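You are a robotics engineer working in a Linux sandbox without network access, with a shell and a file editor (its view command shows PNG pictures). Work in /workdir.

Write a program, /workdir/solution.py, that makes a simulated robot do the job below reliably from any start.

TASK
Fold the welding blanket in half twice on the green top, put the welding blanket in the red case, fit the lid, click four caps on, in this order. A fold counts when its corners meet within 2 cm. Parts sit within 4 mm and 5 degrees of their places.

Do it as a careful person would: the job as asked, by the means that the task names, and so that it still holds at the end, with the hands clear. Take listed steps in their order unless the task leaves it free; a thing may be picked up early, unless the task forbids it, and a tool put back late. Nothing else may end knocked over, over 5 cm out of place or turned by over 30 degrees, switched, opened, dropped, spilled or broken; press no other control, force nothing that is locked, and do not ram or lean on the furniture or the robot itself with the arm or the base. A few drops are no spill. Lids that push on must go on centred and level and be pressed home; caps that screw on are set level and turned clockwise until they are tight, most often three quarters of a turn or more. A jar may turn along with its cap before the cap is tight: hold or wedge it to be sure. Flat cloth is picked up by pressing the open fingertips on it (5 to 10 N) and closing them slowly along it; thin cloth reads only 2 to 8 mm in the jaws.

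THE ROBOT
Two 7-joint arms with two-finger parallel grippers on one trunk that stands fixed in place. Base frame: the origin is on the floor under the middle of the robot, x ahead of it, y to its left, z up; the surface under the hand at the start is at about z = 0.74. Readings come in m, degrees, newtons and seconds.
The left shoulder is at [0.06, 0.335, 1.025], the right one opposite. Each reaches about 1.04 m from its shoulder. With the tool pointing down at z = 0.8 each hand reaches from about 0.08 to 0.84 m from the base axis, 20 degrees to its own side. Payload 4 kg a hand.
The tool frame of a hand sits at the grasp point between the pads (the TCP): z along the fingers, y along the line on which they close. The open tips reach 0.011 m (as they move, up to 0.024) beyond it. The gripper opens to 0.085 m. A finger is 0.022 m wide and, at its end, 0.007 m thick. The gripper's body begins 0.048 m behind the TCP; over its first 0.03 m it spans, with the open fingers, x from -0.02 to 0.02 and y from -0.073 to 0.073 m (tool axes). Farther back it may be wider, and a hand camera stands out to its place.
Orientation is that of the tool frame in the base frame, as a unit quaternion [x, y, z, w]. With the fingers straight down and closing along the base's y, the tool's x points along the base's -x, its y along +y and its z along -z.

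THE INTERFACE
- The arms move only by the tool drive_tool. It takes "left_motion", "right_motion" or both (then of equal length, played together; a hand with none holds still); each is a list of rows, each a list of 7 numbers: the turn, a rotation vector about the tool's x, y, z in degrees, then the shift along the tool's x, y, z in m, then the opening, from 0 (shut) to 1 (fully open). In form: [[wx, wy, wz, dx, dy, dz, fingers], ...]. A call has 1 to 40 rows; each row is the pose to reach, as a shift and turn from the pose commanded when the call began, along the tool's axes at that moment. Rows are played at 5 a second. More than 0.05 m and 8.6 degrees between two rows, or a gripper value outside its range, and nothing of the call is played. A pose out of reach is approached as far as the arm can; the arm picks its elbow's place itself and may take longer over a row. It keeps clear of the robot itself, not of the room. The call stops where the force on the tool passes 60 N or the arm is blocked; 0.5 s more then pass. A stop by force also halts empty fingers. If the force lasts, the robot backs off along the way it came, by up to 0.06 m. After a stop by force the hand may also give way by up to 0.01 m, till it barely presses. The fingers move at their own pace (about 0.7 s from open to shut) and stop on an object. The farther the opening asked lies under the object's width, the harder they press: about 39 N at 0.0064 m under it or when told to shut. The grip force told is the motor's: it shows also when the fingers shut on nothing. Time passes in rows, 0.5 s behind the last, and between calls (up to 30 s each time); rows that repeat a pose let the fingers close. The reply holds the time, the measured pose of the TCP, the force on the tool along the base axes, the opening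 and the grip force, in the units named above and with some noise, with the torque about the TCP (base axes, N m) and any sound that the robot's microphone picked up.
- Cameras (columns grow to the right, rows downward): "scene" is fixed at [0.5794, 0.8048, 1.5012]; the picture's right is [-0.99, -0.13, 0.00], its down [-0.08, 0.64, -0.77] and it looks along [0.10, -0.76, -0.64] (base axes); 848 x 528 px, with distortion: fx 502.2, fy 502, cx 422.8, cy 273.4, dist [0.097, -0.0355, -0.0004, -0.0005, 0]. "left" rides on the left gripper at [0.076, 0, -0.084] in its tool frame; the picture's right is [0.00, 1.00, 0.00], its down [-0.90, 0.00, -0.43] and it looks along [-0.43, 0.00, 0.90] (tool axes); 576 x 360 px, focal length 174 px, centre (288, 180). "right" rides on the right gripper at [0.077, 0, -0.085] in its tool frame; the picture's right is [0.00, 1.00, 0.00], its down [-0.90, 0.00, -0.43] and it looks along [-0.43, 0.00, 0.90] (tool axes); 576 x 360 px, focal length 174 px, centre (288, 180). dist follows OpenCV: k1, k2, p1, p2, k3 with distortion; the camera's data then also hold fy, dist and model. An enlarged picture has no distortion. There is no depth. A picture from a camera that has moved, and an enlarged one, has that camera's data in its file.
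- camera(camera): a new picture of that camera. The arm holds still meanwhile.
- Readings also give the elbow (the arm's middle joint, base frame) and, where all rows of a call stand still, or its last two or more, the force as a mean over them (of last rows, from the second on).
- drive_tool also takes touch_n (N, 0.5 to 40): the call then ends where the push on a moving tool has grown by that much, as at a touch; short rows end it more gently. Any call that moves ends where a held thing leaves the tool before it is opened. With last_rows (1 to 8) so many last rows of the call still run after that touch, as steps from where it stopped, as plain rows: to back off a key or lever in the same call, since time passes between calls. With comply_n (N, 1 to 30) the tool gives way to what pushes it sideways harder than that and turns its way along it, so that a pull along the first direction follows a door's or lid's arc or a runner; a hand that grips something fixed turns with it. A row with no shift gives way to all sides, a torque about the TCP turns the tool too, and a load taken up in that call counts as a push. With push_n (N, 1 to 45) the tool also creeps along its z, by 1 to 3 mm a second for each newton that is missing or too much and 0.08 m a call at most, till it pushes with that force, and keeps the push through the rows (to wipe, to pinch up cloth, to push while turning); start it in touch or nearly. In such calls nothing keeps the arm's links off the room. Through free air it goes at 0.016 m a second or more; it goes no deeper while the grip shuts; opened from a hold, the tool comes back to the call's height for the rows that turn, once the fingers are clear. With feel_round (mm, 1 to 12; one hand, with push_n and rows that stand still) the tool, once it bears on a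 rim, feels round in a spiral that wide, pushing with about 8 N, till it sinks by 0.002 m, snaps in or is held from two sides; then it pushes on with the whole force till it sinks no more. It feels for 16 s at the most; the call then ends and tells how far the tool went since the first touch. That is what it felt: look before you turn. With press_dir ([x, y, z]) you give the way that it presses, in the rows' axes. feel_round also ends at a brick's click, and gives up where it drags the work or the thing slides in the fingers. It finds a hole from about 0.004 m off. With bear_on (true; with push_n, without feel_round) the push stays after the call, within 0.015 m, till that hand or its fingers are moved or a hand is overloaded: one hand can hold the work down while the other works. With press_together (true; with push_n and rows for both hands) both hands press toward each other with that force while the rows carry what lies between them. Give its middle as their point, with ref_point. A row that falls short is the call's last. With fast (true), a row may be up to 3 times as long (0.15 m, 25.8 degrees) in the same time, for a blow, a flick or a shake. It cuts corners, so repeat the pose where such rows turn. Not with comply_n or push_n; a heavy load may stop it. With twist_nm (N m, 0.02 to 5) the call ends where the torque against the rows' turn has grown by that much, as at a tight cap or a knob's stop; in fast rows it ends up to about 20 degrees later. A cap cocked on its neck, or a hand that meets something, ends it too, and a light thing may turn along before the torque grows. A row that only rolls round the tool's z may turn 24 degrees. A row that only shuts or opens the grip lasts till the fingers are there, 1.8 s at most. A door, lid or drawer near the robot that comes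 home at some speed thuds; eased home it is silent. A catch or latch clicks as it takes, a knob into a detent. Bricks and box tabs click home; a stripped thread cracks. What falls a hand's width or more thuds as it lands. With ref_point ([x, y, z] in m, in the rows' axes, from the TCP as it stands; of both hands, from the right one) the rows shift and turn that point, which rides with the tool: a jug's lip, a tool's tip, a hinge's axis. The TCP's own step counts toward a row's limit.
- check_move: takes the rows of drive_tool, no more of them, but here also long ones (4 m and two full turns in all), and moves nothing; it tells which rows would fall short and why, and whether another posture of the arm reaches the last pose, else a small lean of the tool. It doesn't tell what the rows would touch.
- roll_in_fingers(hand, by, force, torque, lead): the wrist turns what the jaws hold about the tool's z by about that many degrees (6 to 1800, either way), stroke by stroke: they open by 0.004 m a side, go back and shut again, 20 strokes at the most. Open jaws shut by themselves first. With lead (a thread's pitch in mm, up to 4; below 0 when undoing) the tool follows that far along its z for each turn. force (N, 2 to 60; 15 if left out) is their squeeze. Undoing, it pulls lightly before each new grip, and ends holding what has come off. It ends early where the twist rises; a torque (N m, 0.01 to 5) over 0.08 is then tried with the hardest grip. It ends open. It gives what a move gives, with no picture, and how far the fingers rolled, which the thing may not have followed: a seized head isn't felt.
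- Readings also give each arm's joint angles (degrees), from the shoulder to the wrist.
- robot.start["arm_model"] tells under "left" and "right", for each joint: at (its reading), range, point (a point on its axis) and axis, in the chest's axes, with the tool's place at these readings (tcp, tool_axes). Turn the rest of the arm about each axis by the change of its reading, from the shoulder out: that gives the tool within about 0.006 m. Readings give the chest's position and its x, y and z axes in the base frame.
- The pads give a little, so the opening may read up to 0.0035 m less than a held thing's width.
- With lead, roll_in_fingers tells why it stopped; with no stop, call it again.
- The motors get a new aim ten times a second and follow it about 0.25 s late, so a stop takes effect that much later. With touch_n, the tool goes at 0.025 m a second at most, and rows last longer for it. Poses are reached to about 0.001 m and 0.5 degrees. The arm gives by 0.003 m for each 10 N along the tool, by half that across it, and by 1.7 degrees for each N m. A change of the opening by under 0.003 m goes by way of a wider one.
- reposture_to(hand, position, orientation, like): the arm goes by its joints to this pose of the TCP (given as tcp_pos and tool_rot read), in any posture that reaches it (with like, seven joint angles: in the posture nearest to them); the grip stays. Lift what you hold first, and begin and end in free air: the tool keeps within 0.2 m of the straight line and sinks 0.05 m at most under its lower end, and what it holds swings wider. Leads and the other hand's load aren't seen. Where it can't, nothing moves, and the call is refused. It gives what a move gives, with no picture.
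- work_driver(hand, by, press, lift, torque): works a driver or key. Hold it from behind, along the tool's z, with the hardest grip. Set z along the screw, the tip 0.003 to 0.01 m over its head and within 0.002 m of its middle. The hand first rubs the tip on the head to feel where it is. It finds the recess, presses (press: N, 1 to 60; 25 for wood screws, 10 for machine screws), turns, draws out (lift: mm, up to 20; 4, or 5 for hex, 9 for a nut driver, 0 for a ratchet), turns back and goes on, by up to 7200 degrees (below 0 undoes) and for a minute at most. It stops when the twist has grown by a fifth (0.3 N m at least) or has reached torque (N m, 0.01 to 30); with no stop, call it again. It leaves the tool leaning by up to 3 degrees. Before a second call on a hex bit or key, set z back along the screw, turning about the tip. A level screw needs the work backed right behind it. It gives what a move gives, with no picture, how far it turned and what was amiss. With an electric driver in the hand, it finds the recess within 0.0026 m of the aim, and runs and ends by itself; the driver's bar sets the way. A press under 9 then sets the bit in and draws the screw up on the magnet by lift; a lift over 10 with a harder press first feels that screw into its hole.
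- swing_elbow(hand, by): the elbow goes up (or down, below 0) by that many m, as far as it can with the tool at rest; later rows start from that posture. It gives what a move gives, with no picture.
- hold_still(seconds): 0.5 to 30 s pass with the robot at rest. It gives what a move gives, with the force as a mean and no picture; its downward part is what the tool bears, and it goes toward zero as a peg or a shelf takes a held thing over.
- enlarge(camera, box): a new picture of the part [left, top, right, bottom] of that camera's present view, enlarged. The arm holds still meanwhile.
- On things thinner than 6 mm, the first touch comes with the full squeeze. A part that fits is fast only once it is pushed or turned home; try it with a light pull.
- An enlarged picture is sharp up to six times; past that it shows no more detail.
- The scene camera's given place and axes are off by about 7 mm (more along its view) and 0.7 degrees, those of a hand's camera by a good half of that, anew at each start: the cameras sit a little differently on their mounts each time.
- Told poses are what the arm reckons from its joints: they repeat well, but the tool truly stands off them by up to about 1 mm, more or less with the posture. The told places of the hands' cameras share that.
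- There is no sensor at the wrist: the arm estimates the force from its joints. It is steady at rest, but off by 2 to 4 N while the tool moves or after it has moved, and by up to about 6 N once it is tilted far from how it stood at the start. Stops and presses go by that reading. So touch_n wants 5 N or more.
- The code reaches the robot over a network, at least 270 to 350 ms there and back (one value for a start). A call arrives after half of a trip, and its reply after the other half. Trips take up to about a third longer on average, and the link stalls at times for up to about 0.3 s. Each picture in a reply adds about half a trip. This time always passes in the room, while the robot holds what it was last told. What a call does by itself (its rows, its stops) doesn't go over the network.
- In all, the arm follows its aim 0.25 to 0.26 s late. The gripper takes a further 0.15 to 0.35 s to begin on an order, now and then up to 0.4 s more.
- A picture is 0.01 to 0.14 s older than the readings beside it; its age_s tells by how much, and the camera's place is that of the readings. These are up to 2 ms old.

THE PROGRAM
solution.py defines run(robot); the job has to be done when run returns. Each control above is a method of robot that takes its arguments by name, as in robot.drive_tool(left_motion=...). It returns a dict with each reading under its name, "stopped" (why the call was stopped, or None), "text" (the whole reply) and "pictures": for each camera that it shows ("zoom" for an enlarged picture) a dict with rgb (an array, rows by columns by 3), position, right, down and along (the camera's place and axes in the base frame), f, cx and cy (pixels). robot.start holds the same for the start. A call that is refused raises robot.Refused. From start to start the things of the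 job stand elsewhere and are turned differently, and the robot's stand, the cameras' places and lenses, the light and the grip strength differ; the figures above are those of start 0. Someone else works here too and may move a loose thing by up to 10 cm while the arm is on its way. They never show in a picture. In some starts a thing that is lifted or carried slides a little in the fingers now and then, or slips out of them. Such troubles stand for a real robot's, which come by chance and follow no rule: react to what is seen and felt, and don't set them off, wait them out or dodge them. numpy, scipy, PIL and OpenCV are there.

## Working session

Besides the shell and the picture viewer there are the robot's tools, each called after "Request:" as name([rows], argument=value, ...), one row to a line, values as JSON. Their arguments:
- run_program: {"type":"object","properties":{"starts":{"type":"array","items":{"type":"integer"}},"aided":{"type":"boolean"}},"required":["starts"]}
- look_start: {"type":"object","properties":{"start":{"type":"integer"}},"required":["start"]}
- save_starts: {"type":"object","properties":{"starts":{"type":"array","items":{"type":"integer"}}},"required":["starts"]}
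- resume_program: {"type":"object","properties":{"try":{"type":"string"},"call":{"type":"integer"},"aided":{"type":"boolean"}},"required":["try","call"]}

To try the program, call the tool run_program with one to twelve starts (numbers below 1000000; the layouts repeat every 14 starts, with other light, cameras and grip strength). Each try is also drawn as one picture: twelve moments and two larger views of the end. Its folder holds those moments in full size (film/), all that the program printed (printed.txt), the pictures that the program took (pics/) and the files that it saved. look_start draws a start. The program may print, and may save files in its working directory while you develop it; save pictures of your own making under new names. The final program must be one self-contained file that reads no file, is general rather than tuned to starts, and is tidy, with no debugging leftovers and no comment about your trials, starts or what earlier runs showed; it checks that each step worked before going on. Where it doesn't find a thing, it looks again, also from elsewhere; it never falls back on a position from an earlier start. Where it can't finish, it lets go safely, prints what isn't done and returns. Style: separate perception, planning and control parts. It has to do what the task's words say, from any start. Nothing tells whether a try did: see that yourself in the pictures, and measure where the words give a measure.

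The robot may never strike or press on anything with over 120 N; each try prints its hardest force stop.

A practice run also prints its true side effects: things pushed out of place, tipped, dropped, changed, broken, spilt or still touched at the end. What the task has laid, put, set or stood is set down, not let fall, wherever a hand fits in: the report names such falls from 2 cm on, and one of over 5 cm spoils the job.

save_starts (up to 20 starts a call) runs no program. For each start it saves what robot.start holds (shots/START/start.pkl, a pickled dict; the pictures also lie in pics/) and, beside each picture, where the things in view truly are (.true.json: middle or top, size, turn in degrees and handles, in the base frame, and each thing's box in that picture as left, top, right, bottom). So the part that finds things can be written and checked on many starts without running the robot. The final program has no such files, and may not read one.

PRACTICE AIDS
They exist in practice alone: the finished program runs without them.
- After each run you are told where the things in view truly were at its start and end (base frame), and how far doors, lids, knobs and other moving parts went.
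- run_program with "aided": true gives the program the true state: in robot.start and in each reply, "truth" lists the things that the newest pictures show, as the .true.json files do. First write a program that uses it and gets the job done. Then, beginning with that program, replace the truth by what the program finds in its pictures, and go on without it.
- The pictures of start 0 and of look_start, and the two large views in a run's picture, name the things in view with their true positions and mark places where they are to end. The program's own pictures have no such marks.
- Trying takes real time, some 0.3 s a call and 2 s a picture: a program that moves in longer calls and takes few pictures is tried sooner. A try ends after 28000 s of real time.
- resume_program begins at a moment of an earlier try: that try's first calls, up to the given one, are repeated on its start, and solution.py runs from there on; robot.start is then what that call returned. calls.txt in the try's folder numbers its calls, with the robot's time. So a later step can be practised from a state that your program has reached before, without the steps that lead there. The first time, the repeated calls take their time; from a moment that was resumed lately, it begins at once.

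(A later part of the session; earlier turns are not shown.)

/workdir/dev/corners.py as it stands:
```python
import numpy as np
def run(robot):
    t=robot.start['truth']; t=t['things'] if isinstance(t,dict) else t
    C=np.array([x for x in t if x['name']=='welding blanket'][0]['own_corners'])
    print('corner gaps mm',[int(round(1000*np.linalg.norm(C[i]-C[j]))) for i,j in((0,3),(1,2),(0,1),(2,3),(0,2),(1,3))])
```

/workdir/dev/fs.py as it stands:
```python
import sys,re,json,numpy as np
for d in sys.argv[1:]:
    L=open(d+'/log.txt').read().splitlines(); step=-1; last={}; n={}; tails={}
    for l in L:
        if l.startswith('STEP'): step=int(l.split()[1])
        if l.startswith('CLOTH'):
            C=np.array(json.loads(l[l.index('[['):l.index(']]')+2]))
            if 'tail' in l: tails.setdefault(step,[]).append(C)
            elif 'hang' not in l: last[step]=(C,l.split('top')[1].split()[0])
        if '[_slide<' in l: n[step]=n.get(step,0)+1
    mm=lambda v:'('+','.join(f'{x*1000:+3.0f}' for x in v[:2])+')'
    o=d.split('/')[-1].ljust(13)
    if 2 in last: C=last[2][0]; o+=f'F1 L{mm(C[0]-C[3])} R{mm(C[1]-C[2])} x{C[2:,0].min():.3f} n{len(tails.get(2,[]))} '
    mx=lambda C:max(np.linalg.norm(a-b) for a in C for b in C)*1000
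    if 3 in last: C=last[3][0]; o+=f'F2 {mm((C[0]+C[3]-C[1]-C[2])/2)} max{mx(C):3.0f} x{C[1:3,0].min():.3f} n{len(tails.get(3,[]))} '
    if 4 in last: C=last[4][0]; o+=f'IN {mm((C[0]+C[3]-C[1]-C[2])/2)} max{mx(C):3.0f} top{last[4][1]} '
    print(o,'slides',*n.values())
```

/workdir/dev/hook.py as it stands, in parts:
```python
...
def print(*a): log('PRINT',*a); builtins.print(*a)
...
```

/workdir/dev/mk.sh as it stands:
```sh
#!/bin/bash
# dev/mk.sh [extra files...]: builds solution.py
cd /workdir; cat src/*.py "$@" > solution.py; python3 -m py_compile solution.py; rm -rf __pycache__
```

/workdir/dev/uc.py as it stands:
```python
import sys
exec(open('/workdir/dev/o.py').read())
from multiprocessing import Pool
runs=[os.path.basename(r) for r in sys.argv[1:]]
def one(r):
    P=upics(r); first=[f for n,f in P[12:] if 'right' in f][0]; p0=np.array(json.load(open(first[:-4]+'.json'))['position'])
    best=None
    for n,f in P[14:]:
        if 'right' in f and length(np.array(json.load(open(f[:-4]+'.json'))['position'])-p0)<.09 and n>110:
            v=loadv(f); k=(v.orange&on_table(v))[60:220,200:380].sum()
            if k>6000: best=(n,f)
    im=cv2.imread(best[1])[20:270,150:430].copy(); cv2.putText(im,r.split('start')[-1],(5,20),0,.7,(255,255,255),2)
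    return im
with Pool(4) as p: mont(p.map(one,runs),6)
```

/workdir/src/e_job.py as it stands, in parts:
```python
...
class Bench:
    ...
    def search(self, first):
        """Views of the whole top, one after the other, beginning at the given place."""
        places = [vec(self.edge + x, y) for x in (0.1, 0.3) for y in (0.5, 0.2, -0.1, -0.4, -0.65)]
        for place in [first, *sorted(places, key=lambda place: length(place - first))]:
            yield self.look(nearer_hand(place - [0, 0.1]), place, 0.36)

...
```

View /tmp/m.png

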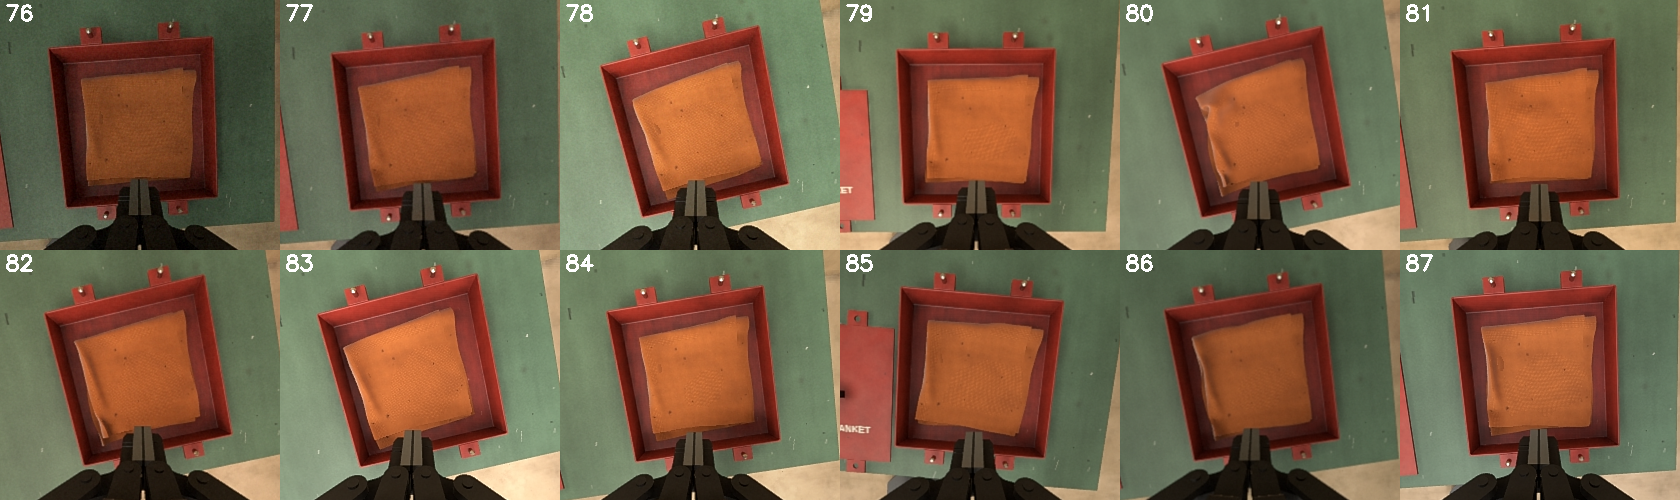

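Request:
run_program(starts=[88,89,90,91,92,93,94,95,96,97,98,99], aided=false)

```text
start 88: the program ran to its end; ended at 775 s after 332 calls; force stops 0; side effects: none; picture: runs/084_start88/film.png
truly, at the start (base frame, m): welding blanket middle [0.741, -0.014, 0.741], its own corners [[0.522, 0.175, 0.741], [0.556, -0.225, 0.741], [0.953, -0.197, 0.741], [0.918, 0.202, 0.741]], 100% lying open; green top top [0.87, 0.0, 0.74], turned -90.0 degrees; blanket case top [0.715, -0.385, 0.744], turned -90.0 degrees; case lid middle [0.771, 0.431, 0.758], turned -90.0 degrees; black cap middle [0.571, 0.295, 0.748], turned 29.0 degrees; black cap middle [0.68, 0.226, 0.748], turned 118.0 degrees; black cap middle [0.583, 0.382, 0.748], turned -35.0 degrees; black cap middle [0.738, 0.247, 0.748], turned -61.0 degrees
truly, at the end (base frame, m): green top top [0.87, 0.0, 0.74], turned -90.0 degrees; blanket case top [0.715, -0.385, 0.744], turned -90.0 degrees; case lid middle [0.716, -0.386, 0.81], turned -90.0 degrees; black cap middle [0.575, -0.325, 0.804], turned -21.0 degrees; black cap middle [0.855, -0.325, 0.804], turned 76.0 degrees; black cap middle [0.575, -0.445, 0.804], turned -113.0 degrees; black cap middle [0.855, -0.445, 0.804], turned 126.0 degrees; red case middle [0.715, -0.385, 0.773], turned -90.0 degrees
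Trying to fit the lid: the load slipped from the fingers.
Trying to click the caps on: the load slipped from the fingers.
The job is done.

start 89: the program ran to its end; ended at 691 s after 287 calls; force stops 0; side effects: none; picture: runs/084_start89/film.png
truly, at the start (base frame, m): welding blanket middle [0.757, -0.017, 0.741], its own corners [[0.569, 0.203, 0.741], [0.543, -0.197, 0.741], [0.939, -0.23, 0.741], [0.965, 0.17, 0.741]], 100% lying open; green top top [0.87, 0.0, 0.74], turned -90.0 degrees; blanket case top [0.715, -0.385, 0.744], turned -90.0 degrees; case lid middle [0.757, 0.378, 0.758], turned -174.0 degrees; black cap middle [0.553, 0.28, 0.748], turned 63.0 degrees; black cap middle [0.581, 0.429, 0.748], turned 166.0 degrees; black cap middle [0.579, 0.328, 0.748], turned -141.0 degrees; black cap middle [0.587, 0.487, 0.748], turned 91.0 degrees; red case middle [0.715, -0.385, 0.773], turned -90.0 degrees
truly, at the end (base frame, m): green top top [0.87, 0.0, 0.74], turned -90.0 degrees; blanket case top [0.715, -0.385, 0.744], turned -90.0 degrees; case lid middle [0.716, -0.386, 0.81], turned -90.0 degrees; black cap middle [0.855, -0.445, 0.804], turned 6.0 degrees; black cap middle [0.575, -0.445, 0.804], turned 86.0 degrees; black cap middle [0.855, -0.325, 0.804], turned -167.0 degrees; black cap middle [0.575, -0.325, 0.804], turned 17.0 degrees; red case middle [0.715, -0.385, 0.773], turned -90.0 degrees
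The job is done.

start 90: the program ran to its end; ended at 882 s after 375 calls; force stops 0; side effects: none; picture: runs/084_start90/film.png
truly, at the start (base frame, m): welding blanket middle [0.774, -0.01, 0.741], its own corners [[0.575, 0.201, 0.741], [0.569, -0.201, 0.741], [0.966, -0.214, 0.741], [0.973, 0.187, 0.741]], 100% lying open; green top top [0.87, 0.0, 0.74], turned -90.0 degrees; blanket case top [0.715, -0.385, 0.744], turned -90.0 degrees; case lid middle [0.767, 0.382, 0.758], turned 8.0 degrees; black cap middle [0.561, 0.417, 0.748], turned 135.0 degrees; black cap middle [0.552, 0.225, 0.748], turned -50.0 degrees; black cap middle [0.58, 0.365, 0.748], turned 39.0 degrees; black cap middle [0.543, 0.318, 0.748], turned -54.0 degrees; red case middle [0.715, -0.385, 0.773], turned -90.0 degrees
truly, at the end (base frame, m): green top top [0.87, 0.0, 0.74], turned -90.0 degrees; blanket case top [0.715, -0.385, 0.744], turned -90.0 degrees; case lid middle [0.716, -0.385, 0.81], turned -90.0 degrees; black cap middle [0.575, -0.445, 0.804], turned -59.0 degrees; black cap middle [0.855, -0.325, 0.804], turned -103.0 degrees; black cap middle [0.575, -0.325, 0.804], turned -12.0 degrees; black cap middle [0.855, -0.445, 0.804], turned 95.0 degrees; red case middle [0.715, -0.385, 0.773], turned -90.0 degrees
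Trying to click the caps on: the load slipped from the fingers.
Trying to click the caps on: the load slipped from the fingers.
Trying to click the caps on: the load slipped from the fingers.
The job is done.

start 91: the program ran to its end; ended at 679 s after 269 calls; force stops 0; side effects: none; picture: runs/084_start91/film.png
truly, at the start (base frame, m): welding blanket middle [0.776, 0.008, 0.741], its own corners [[0.571, 0.213, 0.741], [0.576, -0.189, 0.741], [0.974, -0.19, 0.741], [0.969, 0.211, 0.744]], 100% lying open; green top top [0.87, 0.0, 0.74], turned -90.0 degrees; blanket case top [0.715, -0.385, 0.744], turned -90.0 degrees; case lid middle [0.778, 0.442, 0.758], turned 169.0 degrees; black cap middle [0.568, 0.316, 0.748], turned -48.0 degrees; black cap middle [0.572, 0.364, 0.748], turned 37.0 degrees; black cap middle [0.613, 0.228, 0.748], turned -64.0 degrees; black cap middle [0.558, 0.452, 0.748], turned -134.0 degrees
truly, at the end (base frame, m): green top top [0.87, 0.0, 0.74], turned -90.0 degrees; blanket case top [0.713, -0.385, 0.744], turned -90.0 degrees; case lid middle [0.714, -0.385, 0.81], turned -90.0 degrees; black cap middle [0.853, -0.445, 0.804], turned -111.0 degrees; black cap middle [0.573, -0.325, 0.804], turned -24.0 degrees; black cap middle [0.853, -0.325, 0.804], turned -106.0 degrees; black cap middle [0.573, -0.445, 0.804], turned 142.0 degrees; red case middle [0.713, -0.385, 0.773], turned -90.0 degrees
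The job is done.

start 92: the program ran to its end; ended at 625 s after 250 calls; force stops 0; side effects: none; picture: runs/084_start92/film.png
truly, at the start (base frame, m): welding blanket middle [0.738, -0.114, 0.741], its own corners [[0.53, 0.087, 0.741], [0.542, -0.314, 0.741], [0.939, -0.309, 0.741], [0.927, 0.093, 0.741]], 100% lying open; green top top [0.87, -0.1, 0.74], turned -90.0 degrees; blanket case top [0.715, -0.485, 0.744], turned -90.0 degrees; case lid middle [0.765, 0.308, 0.758], turned -170.0 degrees; black cap middle [0.56, 0.137, 0.748], turned -68.0 degrees; black cap middle [0.554, 0.212, 0.748], turned 72.0 degrees; black cap middle [0.578, 0.337, 0.748], turned -155.0 degrees; black cap middle [0.541, 0.418, 0.748], turned -119.0 degrees; red case middle [0.715, -0.485, 0.773], turned -90.0 degrees
truly, at the end (base frame, m): green top top [0.87, -0.1, 0.74], turned -90.0 degrees; blanket case top [0.715, -0.485, 0.744], turned -90.0 degrees; case lid middle [0.716, -0.486, 0.81], turned -90.0 degrees; black cap middle [0.855, -0.425, 0.804], turned -118.0 degrees; black cap middle [0.855, -0.545, 0.804], turned 3.0 degrees; black cap middle [0.575, -0.425, 0.804], turned 143.0 degrees; black cap middle [0.575, -0.545, 0.804], turned 146.0 degrees; red case middle [0.715, -0.485, 0.773], turned -90.0 degrees
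The job is done.

start 93: the program ran to its end; ended at 788 s after 325 calls; force stops 0; side effects: none; picture: runs/084_start93/film.png
truly, at the start (base frame, m): welding blanket middle [0.76, 0.05, 0.741], its own corners [[0.55, 0.25, 0.741], [0.563, -0.151, 0.741], [0.961, -0.144, 0.741], [0.948, 0.257, 0.741]], 100% lying open; green top top [0.87, 0.05, 0.74], turned -90.0 degrees; blanket case top [0.715, -0.335, 0.744], turned -90.0 degrees; case lid middle [0.777, 0.445, 0.758], turned -91.0 degrees; black cap middle [0.696, 0.638, 0.748], turned -48.0 degrees; black cap middle [0.588, 0.351, 0.748], turned 152.0 degrees; black cap middle [0.525, 0.15, 0.748], turned 139.0 degrees; black cap middle [0.567, 0.479, 0.748], turned 111.0 degrees
truly, at the end (base frame, m): green top top [0.87, 0.05, 0.74], turned -90.0 degrees; blanket case top [0.715, -0.335, 0.744], turned -90.0 degrees; case lid middle [0.716, -0.336, 0.81], turned -90.0 degrees; black cap middle [0.575, -0.275, 0.804], turned -123.0 degrees; black cap middle [0.855, -0.395, 0.804], turned 87.0 degrees; black cap middle [0.855, -0.275, 0.804], turned 108.0 degrees; black cap middle [0.575, -0.395, 0.804], turned 32.0 degrees; red case middle [0.715, -0.335, 0.773], turned -90.0 degrees
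Trying to fit the lid: the load slipped from the fingers.
Trying to click the caps on: the cap slipped from the fingers.
The job is done.

start 94: the program ran to its end; ended at 677 s after 273 calls; force stops 0; side effects: none; picture: runs/084_start94/film.png
truly, at the start (base frame, m): welding blanket middle [0.722, -0.131, 0.741], its own corners [[0.513, 0.069, 0.741], [0.527, -0.332, 0.741], [0.924, -0.324, 0.741], [0.91, 0.076, 0.741]], 100% lying open; green top top [0.87, -0.1, 0.74], turned -90.0 degrees; blanket case top [0.715, -0.485, 0.744], turned -90.0 degrees; case lid middle [0.783, 0.316, 0.758], turned 90.0 degrees; black cap middle [0.542, 0.365, 0.748], turned -179.0 degrees; black cap middle [0.55, 0.167, 0.748], turned -93.0 degrees; black cap middle [0.558, 0.43, 0.748], turned 33.0 degrees; black cap middle [0.642, 0.144, 0.748], turned -12.0 degrees
truly, at the end (base frame, m): green top top [0.87, -0.1, 0.74], turned -90.0 degrees; blanket case top [0.715, -0.485, 0.744], turned -90.0 degrees; case lid middle [0.716, -0.486, 0.81], turned -90.0 degrees; black cap middle [0.575, -0.545, 0.804], turned 96.0 degrees; black cap middle [0.855, -0.425, 0.804], turned -145.0 degrees; black cap middle [0.575, -0.425, 0.804], turned -50.0 degrees; black cap middle [0.855, -0.545, 0.804], turned -64.0 degrees; red case middle [0.715, -0.485, 0.773], turned -90.0 degrees
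Trying to click the caps on: the load slipped from the fingers.
The job is done.

start 95: the program ran to its end; ended at 683 s after 276 calls; force stops 0; side effects: none; picture: runs/084_start95/film.png
truly, at the start (base frame, m): welding blanket middle [0.737, -0.022, 0.741], its own corners [[0.531, 0.181, 0.741], [0.539, -0.22, 0.741], [0.936, -0.219, 0.741], [0.929, 0.183, 0.741]], 100% lying open; green top top [0.87, 0.0, 0.74], turned -90.0 degrees; blanket case top [0.715, -0.385, 0.744], turned -90.0 degrees; case lid middle [0.736, 0.461, 0.758], turned -1.0 degrees; black cap middle [0.765, 0.249, 0.748], turned -90.0 degrees; black cap middle [0.575, 0.284, 0.748], turned -173.0 degrees; black cap middle [0.572, 0.336, 0.748], turned 79.0 degrees; black cap middle [0.567, 0.424, 0.748], turned 35.0 degrees; red case middle [0.715, -0.385, 0.773], turned -90.0 degrees
truly, at the end (base frame, m): green top top [0.87, 0.0, 0.74], turned -90.0 degrees; blanket case top [0.713, -0.385, 0.744], turned -90.0 degrees; case lid middle [0.714, -0.386, 0.81], turned -90.0 degrees; black cap middle [0.853, -0.445, 0.804], turned -148.0 degrees; black cap middle [0.853, -0.325, 0.804], turned 136.0 degrees; black cap middle [0.573, -0.446, 0.804], turned 5.0 degrees; black cap middle [0.573, -0.326, 0.804], turned -35.0 degrees; red case middle [0.713, -0.385, 0.773], turned -90.0 degrees
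The job is done.

start 96: the program ran to its end; ended at 746 s after 304 calls; force stops 0; side effects: none; picture: runs/084_start96/film.png
truly, at the start (base frame, m): welding blanket middle [0.767, -0.128, 0.741], its own corners [[0.558, 0.073, 0.741], [0.571, -0.329, 0.741], [0.969, -0.322, 0.741], [0.956, 0.079, 0.741]], 100% lying open; green top top [0.87, -0.1, 0.74], turned -90.0 degrees; blanket case top [0.715, -0.485, 0.744], turned -90.0 degrees; case lid middle [0.774, 0.3, 0.758], turned -90.0 degrees; black cap middle [0.547, 0.131, 0.748], turned -64.0 degrees; black cap middle [0.671, 0.117, 0.748], turned 170.0 degrees; black cap middle [0.567, 0.279, 0.748], turned -137.0 degrees; black cap middle [0.585, 0.427, 0.748], turned 105.0 degrees
truly, at the end (base frame, m): green top top [0.87, -0.1, 0.74], turned -90.0 degrees; blanket case top [0.715, -0.485, 0.744], turned -90.0 degrees; case lid middle [0.716, -0.486, 0.81], turned -90.0 degrees; black cap middle [0.855, -0.545, 0.804], turned -119.0 degrees; black cap middle [0.855, -0.425, 0.804], turned -42.0 degrees; black cap middle [0.575, -0.545, 0.804], turned 144.0 degrees; black cap middle [0.575, -0.425, 0.804], turned 29.0 degrees; red case middle [0.715, -0.485, 0.773], turned -90.0 degrees
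Trying to make room for folding: the load slipped from the fingers.
The job is done.

start 97: the program ran to its end; ended at 764 s after 315 calls; force stops 0; side effects: none; picture: runs/084_start97/film.png
truly, at the start (base frame, m): welding blanket middle [0.742, -0.121, 0.741], its own corners [[0.523, 0.068, 0.741], [0.557, -0.332, 0.741], [0.954, -0.304, 0.741], [0.919, 0.095, 0.741]], 100% lying open; green top top [0.87, -0.1, 0.74], turned -90.0 degrees; blanket case top [0.715, -0.485, 0.744], turned -90.0 degrees; case lid middle [0.72, 0.346, 0.758], turned 8.0 degrees; black cap middle [0.623, 0.122, 0.748], turned -41.0 degrees; black cap middle [0.535, 0.306, 0.748], turned 129.0 degrees; black cap middle [0.528, 0.441, 0.748], turned -36.0 degrees; black cap middle [0.702, 0.142, 0.748], turned -118.0 degrees
truly, at the end (base frame, m): green top top [0.87, -0.1, 0.74], turned -90.0 degrees; blanket case top [0.715, -0.485, 0.744], turned -90.0 degrees; case lid middle [0.717, -0.485, 0.81], turned -90.0 degrees; black cap middle [0.855, -0.545, 0.804], turned -94.0 degrees; black cap middle [0.575, -0.425, 0.804], turned 66.0 degrees; black cap middle [0.575, -0.545, 0.804], turned 172.0 degrees; black cap middle [0.855, -0.425, 0.804], turned -166.0 degrees; red case middle [0.715, -0.485, 0.773], turned -90.0 degrees
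Trying to fit the lid: the load slipped from the fingers.
Trying to click the caps on: the load slipped from the fingers.
The job is done.

start 98: the program ran to its end; ended at 674 s after 274 calls; force stops 0; side effects: none; picture: runs/084_start98/film.png
truly, at the start (base frame, m): welding blanket middle [0.734, -0.071, 0.741], its own corners [[0.535, 0.14, 0.741], [0.529, -0.262, 0.741], [0.926, -0.275, 0.741], [0.933, 0.126, 0.741]], 100% lying open; green top top [0.87, -0.05, 0.74], turned -90.0 degrees; blanket case top [0.715, -0.435, 0.744], turned -90.0 degrees; case lid middle [0.758, 0.323, 0.758], turned 92.0 degrees; black cap middle [0.551, 0.202, 0.748], turned -95.0 degrees; black cap middle [0.547, 0.325, 0.748], turned 1.0 degrees; black cap middle [0.554, 0.252, 0.748], turned -32.0 degrees; black cap middle [0.568, 0.399, 0.748], turned 9.0 degrees
truly, at the end (base frame, m): green top top [0.87, -0.05, 0.74], turned -90.0 degrees; blanket case top [0.715, -0.435, 0.744], turned -90.0 degrees; case lid middle [0.716, -0.435, 0.81], turned -90.0 degrees; black cap middle [0.855, -0.375, 0.804], turned -163.0 degrees; black cap middle [0.575, -0.375, 0.804], turned -57.0 degrees; black cap middle [0.855, -0.495, 0.804], turned -89.0 degrees; black cap middle [0.575, -0.495, 0.804], turned -74.0 degrees; red case middle [0.715, -0.435, 0.773], turned -90.0 degrees
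Trying to click the caps on: the load slipped from the fingers.
The job is done.

start 99: the program ran to its end; ended at 734 s after 285 calls; force stops 0; side effects: none; picture: runs/084_start99/film.png
truly, at the start (base frame, m): welding blanket middle [0.775, 0.091, 0.741], its own corners [[0.578, 0.303, 0.741], [0.569, -0.099, 0.741], [0.966, -0.114, 0.741], [0.975, 0.287, 0.741]], 100% lying open; green top top [0.87, 0.1, 0.74], turned -90.0 degrees; blanket case top [0.715, -0.285, 0.744], turned -90.0 degrees; case lid middle [0.76, 0.515, 0.758], turned 0.0 degrees; black cap middle [0.538, 0.43, 0.748], turned -79.0 degrees; black cap middle [0.583, 0.421, 0.748], turned 61.0 degrees; black cap middle [0.583, 0.555, 0.748], turned -127.0 degrees; black cap middle [0.547, 0.373, 0.748], turned 109.0 degrees; red case middle [0.715, -0.285, 0.773], turned -90.0 degrees
truly, at the end (base frame, m): green top top [0.87, 0.1, 0.74], turned -90.0 degrees; blanket case top [0.714, -0.285, 0.744], turned -90.0 degrees; case lid middle [0.713, -0.284, 0.81], turned -90.0 degrees; black cap middle [0.574, -0.225, 0.804], turned -134.0 degrees; black cap middle [0.854, -0.345, 0.804], turned -14.0 degrees; black cap middle [0.574, -0.345, 0.804], turned 149.0 degrees; black cap middle [0.854, -0.225, 0.804], turned 53.0 degrees
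The job is done.
```

```bash
cd /workdir; python3 dev/uf.py runs/084_start* && cp /tmp/m.png /tmp/m1.png; python3 dev/uc.py runs/084_start*; python3 -c "
import cv2,numpy as np
a=cv2.imread('/tmp/m1.png'); b=cv2.imread('/tmp/m.png'); a=cv2.resize(a,(b.shape[1],a.shape[0]*b.shape[1]//a.shape[1]),interpolation=cv2.INTER_AREA); cv2.imwrite('/tmp/m2.png',np.vstack([a,b]))"; dev/mk.sh dev/hook.py
```

```text
084_start88 {2: (61, [0.198, 0.401]), 4: (97, [0.199, 0.197])}
084_start89 {2: (61, [0.198, 0.401]), 4: (97, [0.199, 0.197])}
084_start90 {2: (61, [0.198, 0.4]), 4: (97, [0.2, 0.199])}
084_start91 {2: (61, [0.197, 0.401]), 4: (104, [0.201, 0.196])}
084_start92 {2: (61, [0.197, 0.4]), 4: (97, [0.199, 0.196])}
084_start93 {2: (71, [0.196, 0.401]), 4: (120, [0.201, 0.196])}
084_start94 {2: (61, [0.198, 0.401]), 4: (97, [0.193, 0.197])}
084_start95 {2: (61, [0.198, 0.4]), 4: (97, [0.199, 0.196])}
084_start96 {2: (82, [0.196, 0.401]), 4: (124, [0.202, 0.198])}
084_start97 {2: (71, [0.197, 0.401]), 4: (107, [0.2, 0.196])}
084_start98 {2: (61, [0.198, 0.401]), 4: (97, [0.2, 0.198])}
084_start99 {2: (61, [0.198, 0.401]), 4: (103, [0.199, 0.199])}
```

View /tmp/m2.png

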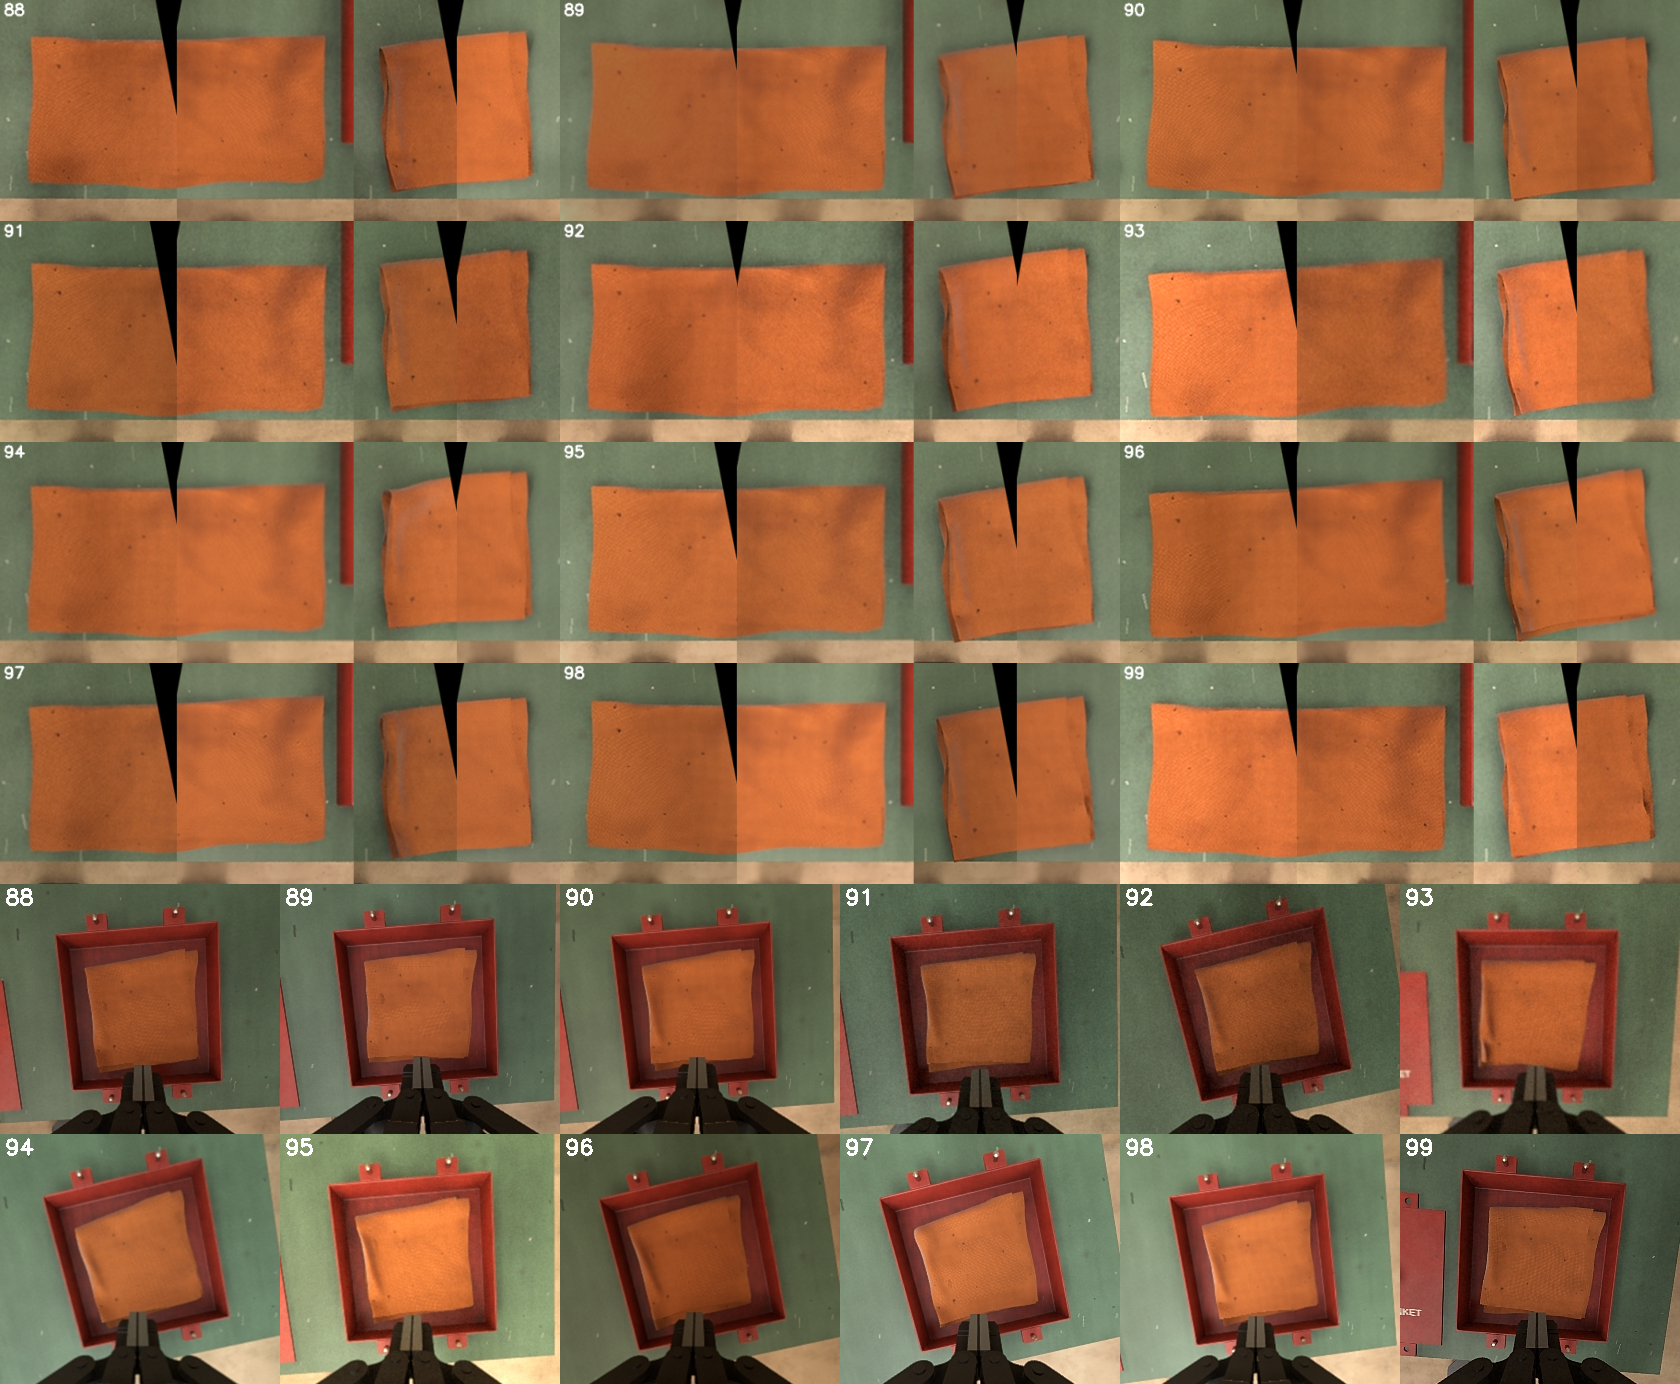

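Request:
run_program(starts=[91,95,99], aided=true)

```text
start 91: the program ran to its end; ended at 685 s after 283 calls; force stops 0; side effects: none; picture: runs/085_start91/film.png
truly, at the start (base frame, m): welding blanket middle [0.776, 0.008, 0.741], its own corners [[0.571, 0.213, 0.741], [0.576, -0.189, 0.741], [0.974, -0.19, 0.741], [0.969, 0.211, 0.744]], 100% lying open; green top top [0.87, 0.0, 0.74], turned -90.0 degrees; blanket case top [0.715, -0.385, 0.744], turned -90.0 degrees; case lid middle [0.778, 0.442, 0.758], turned 169.0 degrees; black cap middle [0.568, 0.316, 0.748], turned -48.0 degrees; black cap middle [0.572, 0.364, 0.748], turned 37.0 degrees; black cap middle [0.613, 0.228, 0.748], turned -64.0 degrees; black cap middle [0.558, 0.452, 0.748], turned -134.0 degrees
truly, at the end (base frame, m): green top top [0.87, 0.0, 0.74], turned -90.0 degrees; blanket case top [0.715, -0.385, 0.744], turned -90.0 degrees; case lid middle [0.716, -0.386, 0.81], turned -90.0 degrees; black cap middle [0.855, -0.445, 0.804], turned -112.0 degrees; black cap middle [0.575, -0.325, 0.804], turned -19.0 degrees; black cap middle [0.855, -0.325, 0.804], turned -103.0 degrees; black cap middle [0.575, -0.445, 0.804], turned 145.0 degrees; red case middle [0.715, -0.385, 0.773], turned -90.0 degrees
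The job is done.

start 95: the program ran to its end; ended at 681 s after 281 calls; force stops 0; side effects: none; picture: runs/085_start95/film.png
truly, at the start (base frame, m): welding blanket middle [0.737, -0.022, 0.741], its own corners [[0.531, 0.181, 0.741], [0.539, -0.22, 0.741], [0.936, -0.219, 0.741], [0.929, 0.183, 0.741]], 100% lying open; green top top [0.87, 0.0, 0.74], turned -90.0 degrees; blanket case top [0.715, -0.385, 0.744], turned -90.0 degrees; case lid middle [0.736, 0.461, 0.758], turned -1.0 degrees; black cap middle [0.765, 0.249, 0.748], turned -90.0 degrees; black cap middle [0.575, 0.284, 0.748], turned -173.0 degrees; black cap middle [0.572, 0.336, 0.748], turned 79.0 degrees; black cap middle [0.567, 0.424, 0.748], turned 35.0 degrees; red case middle [0.715, -0.385, 0.773], turned -90.0 degrees
truly, at the end (base frame, m): green top top [0.87, 0.0, 0.74], turned -90.0 degrees; blanket case top [0.715, -0.385, 0.744], turned -90.0 degrees; case lid middle [0.716, -0.386, 0.81], turned -90.0 degrees; black cap middle [0.855, -0.445, 0.804], turned -144.0 degrees; black cap middle [0.855, -0.325, 0.804], turned 136.0 degrees; black cap middle [0.575, -0.445, 0.804], turned 3.0 degrees; black cap middle [0.575, -0.325, 0.804], turned -35.0 degrees; red case middle [0.715, -0.385, 0.773], turned -90.0 degrees
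The job is done.

start 99: the program ran to its end; ended at 854 s after 353 calls; force stops 0; side effects: none; picture: runs/085_start99/film.png
truly, at the start (base frame, m): welding blanket middle [0.775, 0.091, 0.741], its own corners [[0.578, 0.303, 0.741], [0.569, -0.099, 0.741], [0.966, -0.114, 0.741], [0.975, 0.287, 0.741]], 100% lying open; green top top [0.87, 0.1, 0.74], turned -90.0 degrees; blanket case top [0.715, -0.285, 0.744], turned -90.0 degrees; case lid middle [0.76, 0.515, 0.758], turned 0.0 degrees; black cap middle [0.538, 0.43, 0.748], turned -79.0 degrees; black cap middle [0.583, 0.421, 0.748], turned 61.0 degrees; black cap middle [0.583, 0.555, 0.748], turned -127.0 degrees; black cap middle [0.547, 0.373, 0.748], turned 109.0 degrees; red case middle [0.715, -0.285, 0.773], turned -90.0 degrees
truly, at the end (base frame, m): green top top [0.87, 0.1, 0.74], turned -90.0 degrees; blanket case top [0.715, -0.285, 0.744], turned -90.0 degrees; case lid middle [0.716, -0.285, 0.81], turned -90.0 degrees; black cap middle [0.575, -0.225, 0.804], turned -138.0 degrees; black cap middle [0.855, -0.345, 0.804], turned -14.0 degrees; black cap middle [0.575, -0.344, 0.804], turned 150.0 degrees; black cap middle [0.855, -0.225, 0.804], turned 53.0 degrees
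Trying to fit the lid: the load slipped from the fingers.
Trying to click the caps on: the load slipped from the fingers.
The job is done.
```

```bash
cd /workdir && python3 dev/fs.py runs/085_start* | cut -c1-200; python3 - <<'E'
import glob
for d in sorted(glob.glob('runs/071_start*')+glob.glob('runs/084_start*')):
    L=[l.split() for l in open(d+'/calls.txt')]
    print(d[-2:],[(int(b[0]),round(float(b[1])-float(a[1]),1)) for a,b in zip(L,L[1:]) if float(b[1])-float(a[1])>8.5 and int(b[0])>125 and b[3]=='drive_tool'])
E
grep -h "press<_carry\|touch<_carry\|^held\|^goal" runs/085_start9[15]/log.txt | cut -c1-330; cp dev/corners.py solution.py
```

```text
085_start91  F1 L( +4, -1) R( +1, +3) x0.524 n1 F2 ( +1, +3) max 10 x0.543 n1 IN ( +2, +5) max 10 top0.771  slides 1 2 1
085_start95  F1 L( -1, -3) R( -1, +1) x0.523 n2 F2 ( -1, +2) max  6 x0.539 n1 IN ( -2, +2) max  7 top0.776  slides 1 2 1
085_start99  F1 L( +1, -3) R( -2, +3) x0.535 n1 F2 ( -2, +2) max  9 x0.537 n1 IN ( +1, +1) max  6 top0.772  slides 1 1 1
76 [(201, 8.8), (215, 9.0)]
77 [(194, 8.8), (200, 9.1)]
78 [(185, 9.0), (200, 9.2)]
79 []
80 [(200, 8.9), (216, 8.9), (253, 9.2)]
81 [(165, 18.6), (210, 8.8)]
82 [(213, 9.0), (285, 10.8), (294, 8.8), (300, 8.8)]
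83 [(192, 8.6), (206, 8.8), (222, 8.8)]
84 [(321, 12.7)]
85 []
86 [(175, 9.0), (191, 8.8), (207, 8.9)]
87 [(175, 8.8), (191, 9.0), (197, 9.0)]
88 [(288, 8.9)]
89 [(176, 8.8)]
90 [(176, 8.9)]
91 [(168, 18.4), (199, 8.9)]
92 [(178, 8.8), (192, 9.0), (207, 8.8), (213, 9.0), (241, 12.2)]
93 []
94 [(180, 8.8), (196, 8.9), (229, 9.0)]
95 [(161, 18.2), (207, 9.0), (267, 10.6)]
96 [(203, 8.8), (256, 8.8), (262, 8.8)]
97 [(213, 8.9), (229, 8.9), (236, 12.2)]
98 [(211, 9.0), (227, 8.9)]
99 [(164, 18.6), (250, 8.7)]
held P([0.6653 0.0006] -90.0 z0.7830 t[-1.9 -0.8]) [T([0.667, 0.0, 0.798] -90.0 t2 [0.775, 0.82])]
goal P([0.6665 0.    ] -90.1 z0.7435 t[0. 0.]) [T([0.715, -0.385, 0.773] -90.0 t0 [0.74, 0.807])]
144 [touch<_carry<fit] t=368.8 r=465 l [ 0.6668 -0.001   0.7515] F[-2.2, -1.1, 0.6] w0.0158 g22 J[29, 69, 0, 36, 1, 74, -119] !! ["stopped in row 12 (left hand): the force on the tool changed by as much as was asked; the commanded pose now lies on the row's line, as far along as the tool got"]
held P([ 0.7182 -0.385 ] -90.3 z0.8341 t[0.1 0.7]) [T([0.716, -0.387, 0.849] -90.0 t0 [0.83, 0.867])]
goal P([ 0.7161 -0.3858] -90.1 z0.7958 t[0. 0.]) [T([0.715, -0.385, 0.773] -90.0 t0 [0.74, 0.807])]
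158 [touch<_carry<fit] t=404.1 r=499 r [ 0.7159 -0.3849  0.8051] F[1.7, -2.2, -2.5] w0.0158 g21 J[-17, 64, -38, 49, 35, 75, 78] !! ["stopped in row 16 (right hand): the force on the tool changed by as much as was asked; the commanded pose now lies on the row's line, as far along as the tool got"]
held P([ 0.6625 -0.0011] -89.9 z0.7838 t[-0.2 -1.1]) [T([0.666, 0.0, 0.798] -90.0 t0 [0.779, 0.817])]
goal P([0.6656 0.    ] -89.9 z0.7435 t[0. 0.]) [T([0.715, -0.385, 0.773] -90.0 t0 [0.74, 0.807])]
154 [touch<_carry<fit] t=386.3 r=499 l [ 0.6655 -0.0001  0.7517] F[0.2, 0.3, -1.6] w0.016 g30 J[19, 71, -32, 39, 31, 74, 49] !! ["stopped in row 12 (left hand): the force on the tool changed by as much as was asked; the commanded pose now lies on the row's line, as far along as the tool got"]
held P([ 0.714  -0.3858] -90.0 z0.8348 t[ 0.  -0.7]) [T([0.715, -0.387, 0.85] -90.0 t0 [0.831, 0.869])]
goal P([ 0.7162 -0.3855] -89.9 z0.7958 t[0. 0.]) [T([0.715, -0.385, 0.773] -90.0 t0 [0.74, 0.807])]
169 [touch<_carry<fit] t=421.8 r=526 r [ 0.7154 -0.3852  0.8032] F[-0.4, 0.6, 0.0] w0.0156 g29 J[-18, 65, -42, 49, 39, 76, 76] !! ["stopped in row 16 (right hand): the force on the tool changed by as much as was asked; the commanded pose now lies on the row's line, as far along as the tool got"]
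```

Request:
resume_program(try="084_start99", call=103, aided=true)

```text
start 99: the program ran to its end; ended at 263 s after 0 calls; force stops 0; side effects: none; picture: runs/086_start99/film.png
truly, at the start (base frame, m): welding blanket middle [0.775, 0.091, 0.741], its own corners [[0.578, 0.303, 0.741], [0.569, -0.099, 0.741], [0.966, -0.114, 0.741], [0.975, 0.287, 0.741]], 100% lying open; green top top [0.87, 0.1, 0.74], turned -90.0 degrees; blanket case top [0.715, -0.285, 0.744], turned -90.0 degrees; case lid middle [0.76, 0.515, 0.758], turned 0.0 degrees; black cap middle [0.538, 0.43, 0.748], turned -79.0 degrees; black cap middle [0.583, 0.421, 0.748], turned 61.0 degrees; black cap middle [0.583, 0.555, 0.748], turned -127.0 degrees; black cap middle [0.547, 0.373, 0.748], turned 109.0 degrees; red case middle [0.715, -0.285, 0.773], turned -90.0 degrees
truly, at the end (base frame, m): welding blanket middle [0.624, 0.069, 0.744], its own corners [[0.543, -0.033, 0.746], [0.544, -0.032, 0.741], [0.544, -0.039, 0.743], [0.541, -0.032, 0.744]], 26% lying open; green top top [0.87, 0.1, 0.74], turned -90.0 degrees; blanket case top [0.715, -0.285, 0.744], turned -90.0 degrees; case lid middle [0.76, 0.515, 0.758], turned 0.0 degrees; black cap middle [0.538, 0.43, 0.748], turned -79.0 degrees; black cap middle [0.583, 0.421, 0.748], turned 61.0 degrees; black cap middle [0.583, 0.555, 0.748], turned -127.0 degrees; black cap middle [0.547, 0.373, 0.748], turned 109.0 degrees; red case middle [0.715, -0.285, 0.773], turned -90.0 degrees
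corner gaps mm [3, 7, 5, 8, 7, 4]
```

Request:
resume_program(try="084_start98", call=97, aided=true)

```text
start 98: the program ran to its end; ended at 245 s after 0 calls; force stops 0; side effects: none; picture: runs/087_start98/film.png
truly, at the start (base frame, m): welding blanket middle [0.734, -0.071, 0.741], its own corners [[0.535, 0.14, 0.741], [0.529, -0.262, 0.741], [0.926, -0.275, 0.741], [0.933, 0.126, 0.741]], 100% lying open; green top top [0.87, -0.05, 0.74], turned -90.0 degrees; blanket case top [0.715, -0.435, 0.744], turned -90.0 degrees; case lid middle [0.758, 0.323, 0.758], turned 92.0 degrees; black cap middle [0.551, 0.202, 0.748], turned -95.0 degrees; black cap middle [0.547, 0.325, 0.748], turned 1.0 degrees; black cap middle [0.554, 0.252, 0.748], turned -32.0 degrees; black cap middle [0.568, 0.399, 0.748], turned 9.0 degrees
truly, at the end (base frame, m): welding blanket middle [0.62, -0.082, 0.744], its own corners [[0.54, -0.184, 0.746], [0.542, -0.183, 0.741], [0.541, -0.19, 0.743], [0.537, -0.183, 0.744]], 26% lying open; green top top [0.87, -0.05, 0.74], turned -90.0 degrees; blanket case top [0.715, -0.435, 0.744], turned -90.0 degrees; case lid middle [0.758, 0.323, 0.758], turned 92.0 degrees; black cap middle [0.551, 0.202, 0.748], turned -95.0 degrees; black cap middle [0.547, 0.325, 0.748], turned 1.0 degrees; black cap middle [0.554, 0.252, 0.748], turned -32.0 degrees; black cap middle [0.568, 0.399, 0.748], turned 9.0 degrees; red case middle [0.715, -0.435, 0.773], turned -90.0 degrees
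corner gaps mm [4, 7, 5, 8, 7, 6]
```

Request:
resume_program(try="084_start94", call=97, aided=true)

```text
start 94: the program ran to its end; ended at 247 s after 0 calls; force stops 0; side effects: none; picture: runs/088_start94/film.png
truly, at the start (base frame, m): welding blanket middle [0.722, -0.131, 0.741], its own corners [[0.513, 0.069, 0.741], [0.527, -0.332, 0.741], [0.924, -0.324, 0.741], [0.91, 0.076, 0.741]], 100% lying open; green top top [0.87, -0.1, 0.74], turned -90.0 degrees; blanket case top [0.715, -0.485, 0.744], turned -90.0 degrees; case lid middle [0.783, 0.316, 0.758], turned 90.0 degrees; black cap middle [0.542, 0.365, 0.748], turned -179.0 degrees; black cap middle [0.55, 0.167, 0.748], turned -93.0 degrees; black cap middle [0.558, 0.43, 0.748], turned 33.0 degrees; black cap middle [0.642, 0.144, 0.748], turned -12.0 degrees
truly, at the end (base frame, m): welding blanket middle [0.63, -0.122, 0.745], its own corners [[0.542, -0.217, 0.746], [0.547, -0.219, 0.741], [0.547, -0.226, 0.743], [0.541, -0.212, 0.744]], 26% lying open; green top top [0.87, -0.1, 0.74], turned -90.0 degrees; blanket case top [0.715, -0.485, 0.744], turned -90.0 degrees; case lid middle [0.783, 0.316, 0.758], turned 90.0 degrees; black cap middle [0.542, 0.365, 0.748], turned -179.0 degrees; black cap middle [0.55, 0.167, 0.748], turned -93.0 degrees; black cap middle [0.558, 0.43, 0.748], turned 33.0 degrees; black cap middle [0.642, 0.144, 0.748], turned -12.0 degrees; red case middle [0.715, -0.485, 0.773], turned -90.0 degrees
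corner gaps mm [5, 7, 7, 15, 11, 10]
```

```bash
cd /workdir && python3 - <<'E'
import glob,re
for f in sorted(glob.glob('runs/0[5-8]*_start*/log.txt')):
    L=open(f).read().splitlines()
    for i,l in enumerate(L):
        if '[press<_carry' in l:
            g=lambda l:(float(re.search(r't=([\d.]+)',l)[1]),re.search(r' r (\[.*?\]) F(\[.*?\])',l).groups())
            a,b=g(L[i-1]),g(l)
            print(f[5:-8],l.split()[0],round(b[0]-a[0],1),a[1][0],a[1][1],'->',b[1][0],l.split('!!')[1][45:130])
E
```

```text
050_start16 172 5.0 [ 0.7194 -0.4377  0.8186] [0.5, 0.0, -2.6] -> [ 0.7153 -0.4372  0.8031]  [-0.0031, 0.0001, -0.0152]', 'stopped in row 4 (right hand): it sank and bears again
050_start26 186 5.2 [ 0.7182 -0.4875  0.819 ] [-0.6, 0.8, -1.6] -> [ 0.7159 -0.488   0.8033]  [-0.0025, -0.0005, -0.0151]', 'stopped in row 4 (right hand): it sank and bears agai
050_start29 167 3.1 [ 0.7135 -0.2866  0.8179] [2.4, -0.1, 0.1] -> [ 0.7148 -0.2869  0.8038]  [0.0008, -0.0008, -0.0131]', 'stopped in row 4 (right hand): it sank and bears again
050_start33 169 18.3 [ 0.714  -0.3868  0.8169] [-1.7, 2.5, -2.4] -> [ 0.7134 -0.3847  0.8033]  [-0.0009, 0.0024, -0.0009]']
050_start8 179 3.3 [ 0.7125 -0.4838  0.8189] [0.9, 1.4, -0.8] -> [ 0.7139 -0.4839  0.8036]  [0.0013, 0.0002, -0.014]', 'stopped in row 4 (right hand): it sank and bears again, 
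069_start24 160 3.4 [ 0.7164 -0.4862  0.8189] [-1.2, -1.0, -4.4] -> [ 0.7153 -0.4854  0.8053]  [-0.0014, 0.0004, -0.0137]', 'stopped in row 4 (right hand): it sank and bears again
069_start34 172 18.2 [ 0.717  -0.3856  0.8164] [-0.7, -1.4, -3.8] -> [ 0.7149 -0.3845  0.8033]  [-0.0024, 0.0014, -0.0008]']
069_start66 161 4.4 [ 0.7165 -0.4864  0.8175] [-0.5, 0.8, -2.4] -> [ 0.7155 -0.4871  0.8038]  [-0.001, -0.0008, -0.0132]', 'stopped in row 4 (right hand): it sank and bears again
069_start73 167 5.1 [ 0.7156 -0.3857  0.8167] [0.0, 1.5, -4.0] -> [ 0.7145 -0.3873  0.8119]  [-0.0031, 0.0, -0.0068]', 'stopped in row 4 (right hand): it sank and bears again, o
069_start73 197 18.6 [ 0.7164 -0.387   0.8176] [0.0, 1.1, -0.1] -> [ 0.7142 -0.3866  0.8031]  [-0.0023, -0.0005, -0.0008]']
069_start75 170 18.4 [ 0.7164 -0.3851  0.8175] [-0.8, 0.3, -3.2] -> [ 0.7131 -0.383   0.8042]  [-0.0033, 0.0016, -0.0009]']
```

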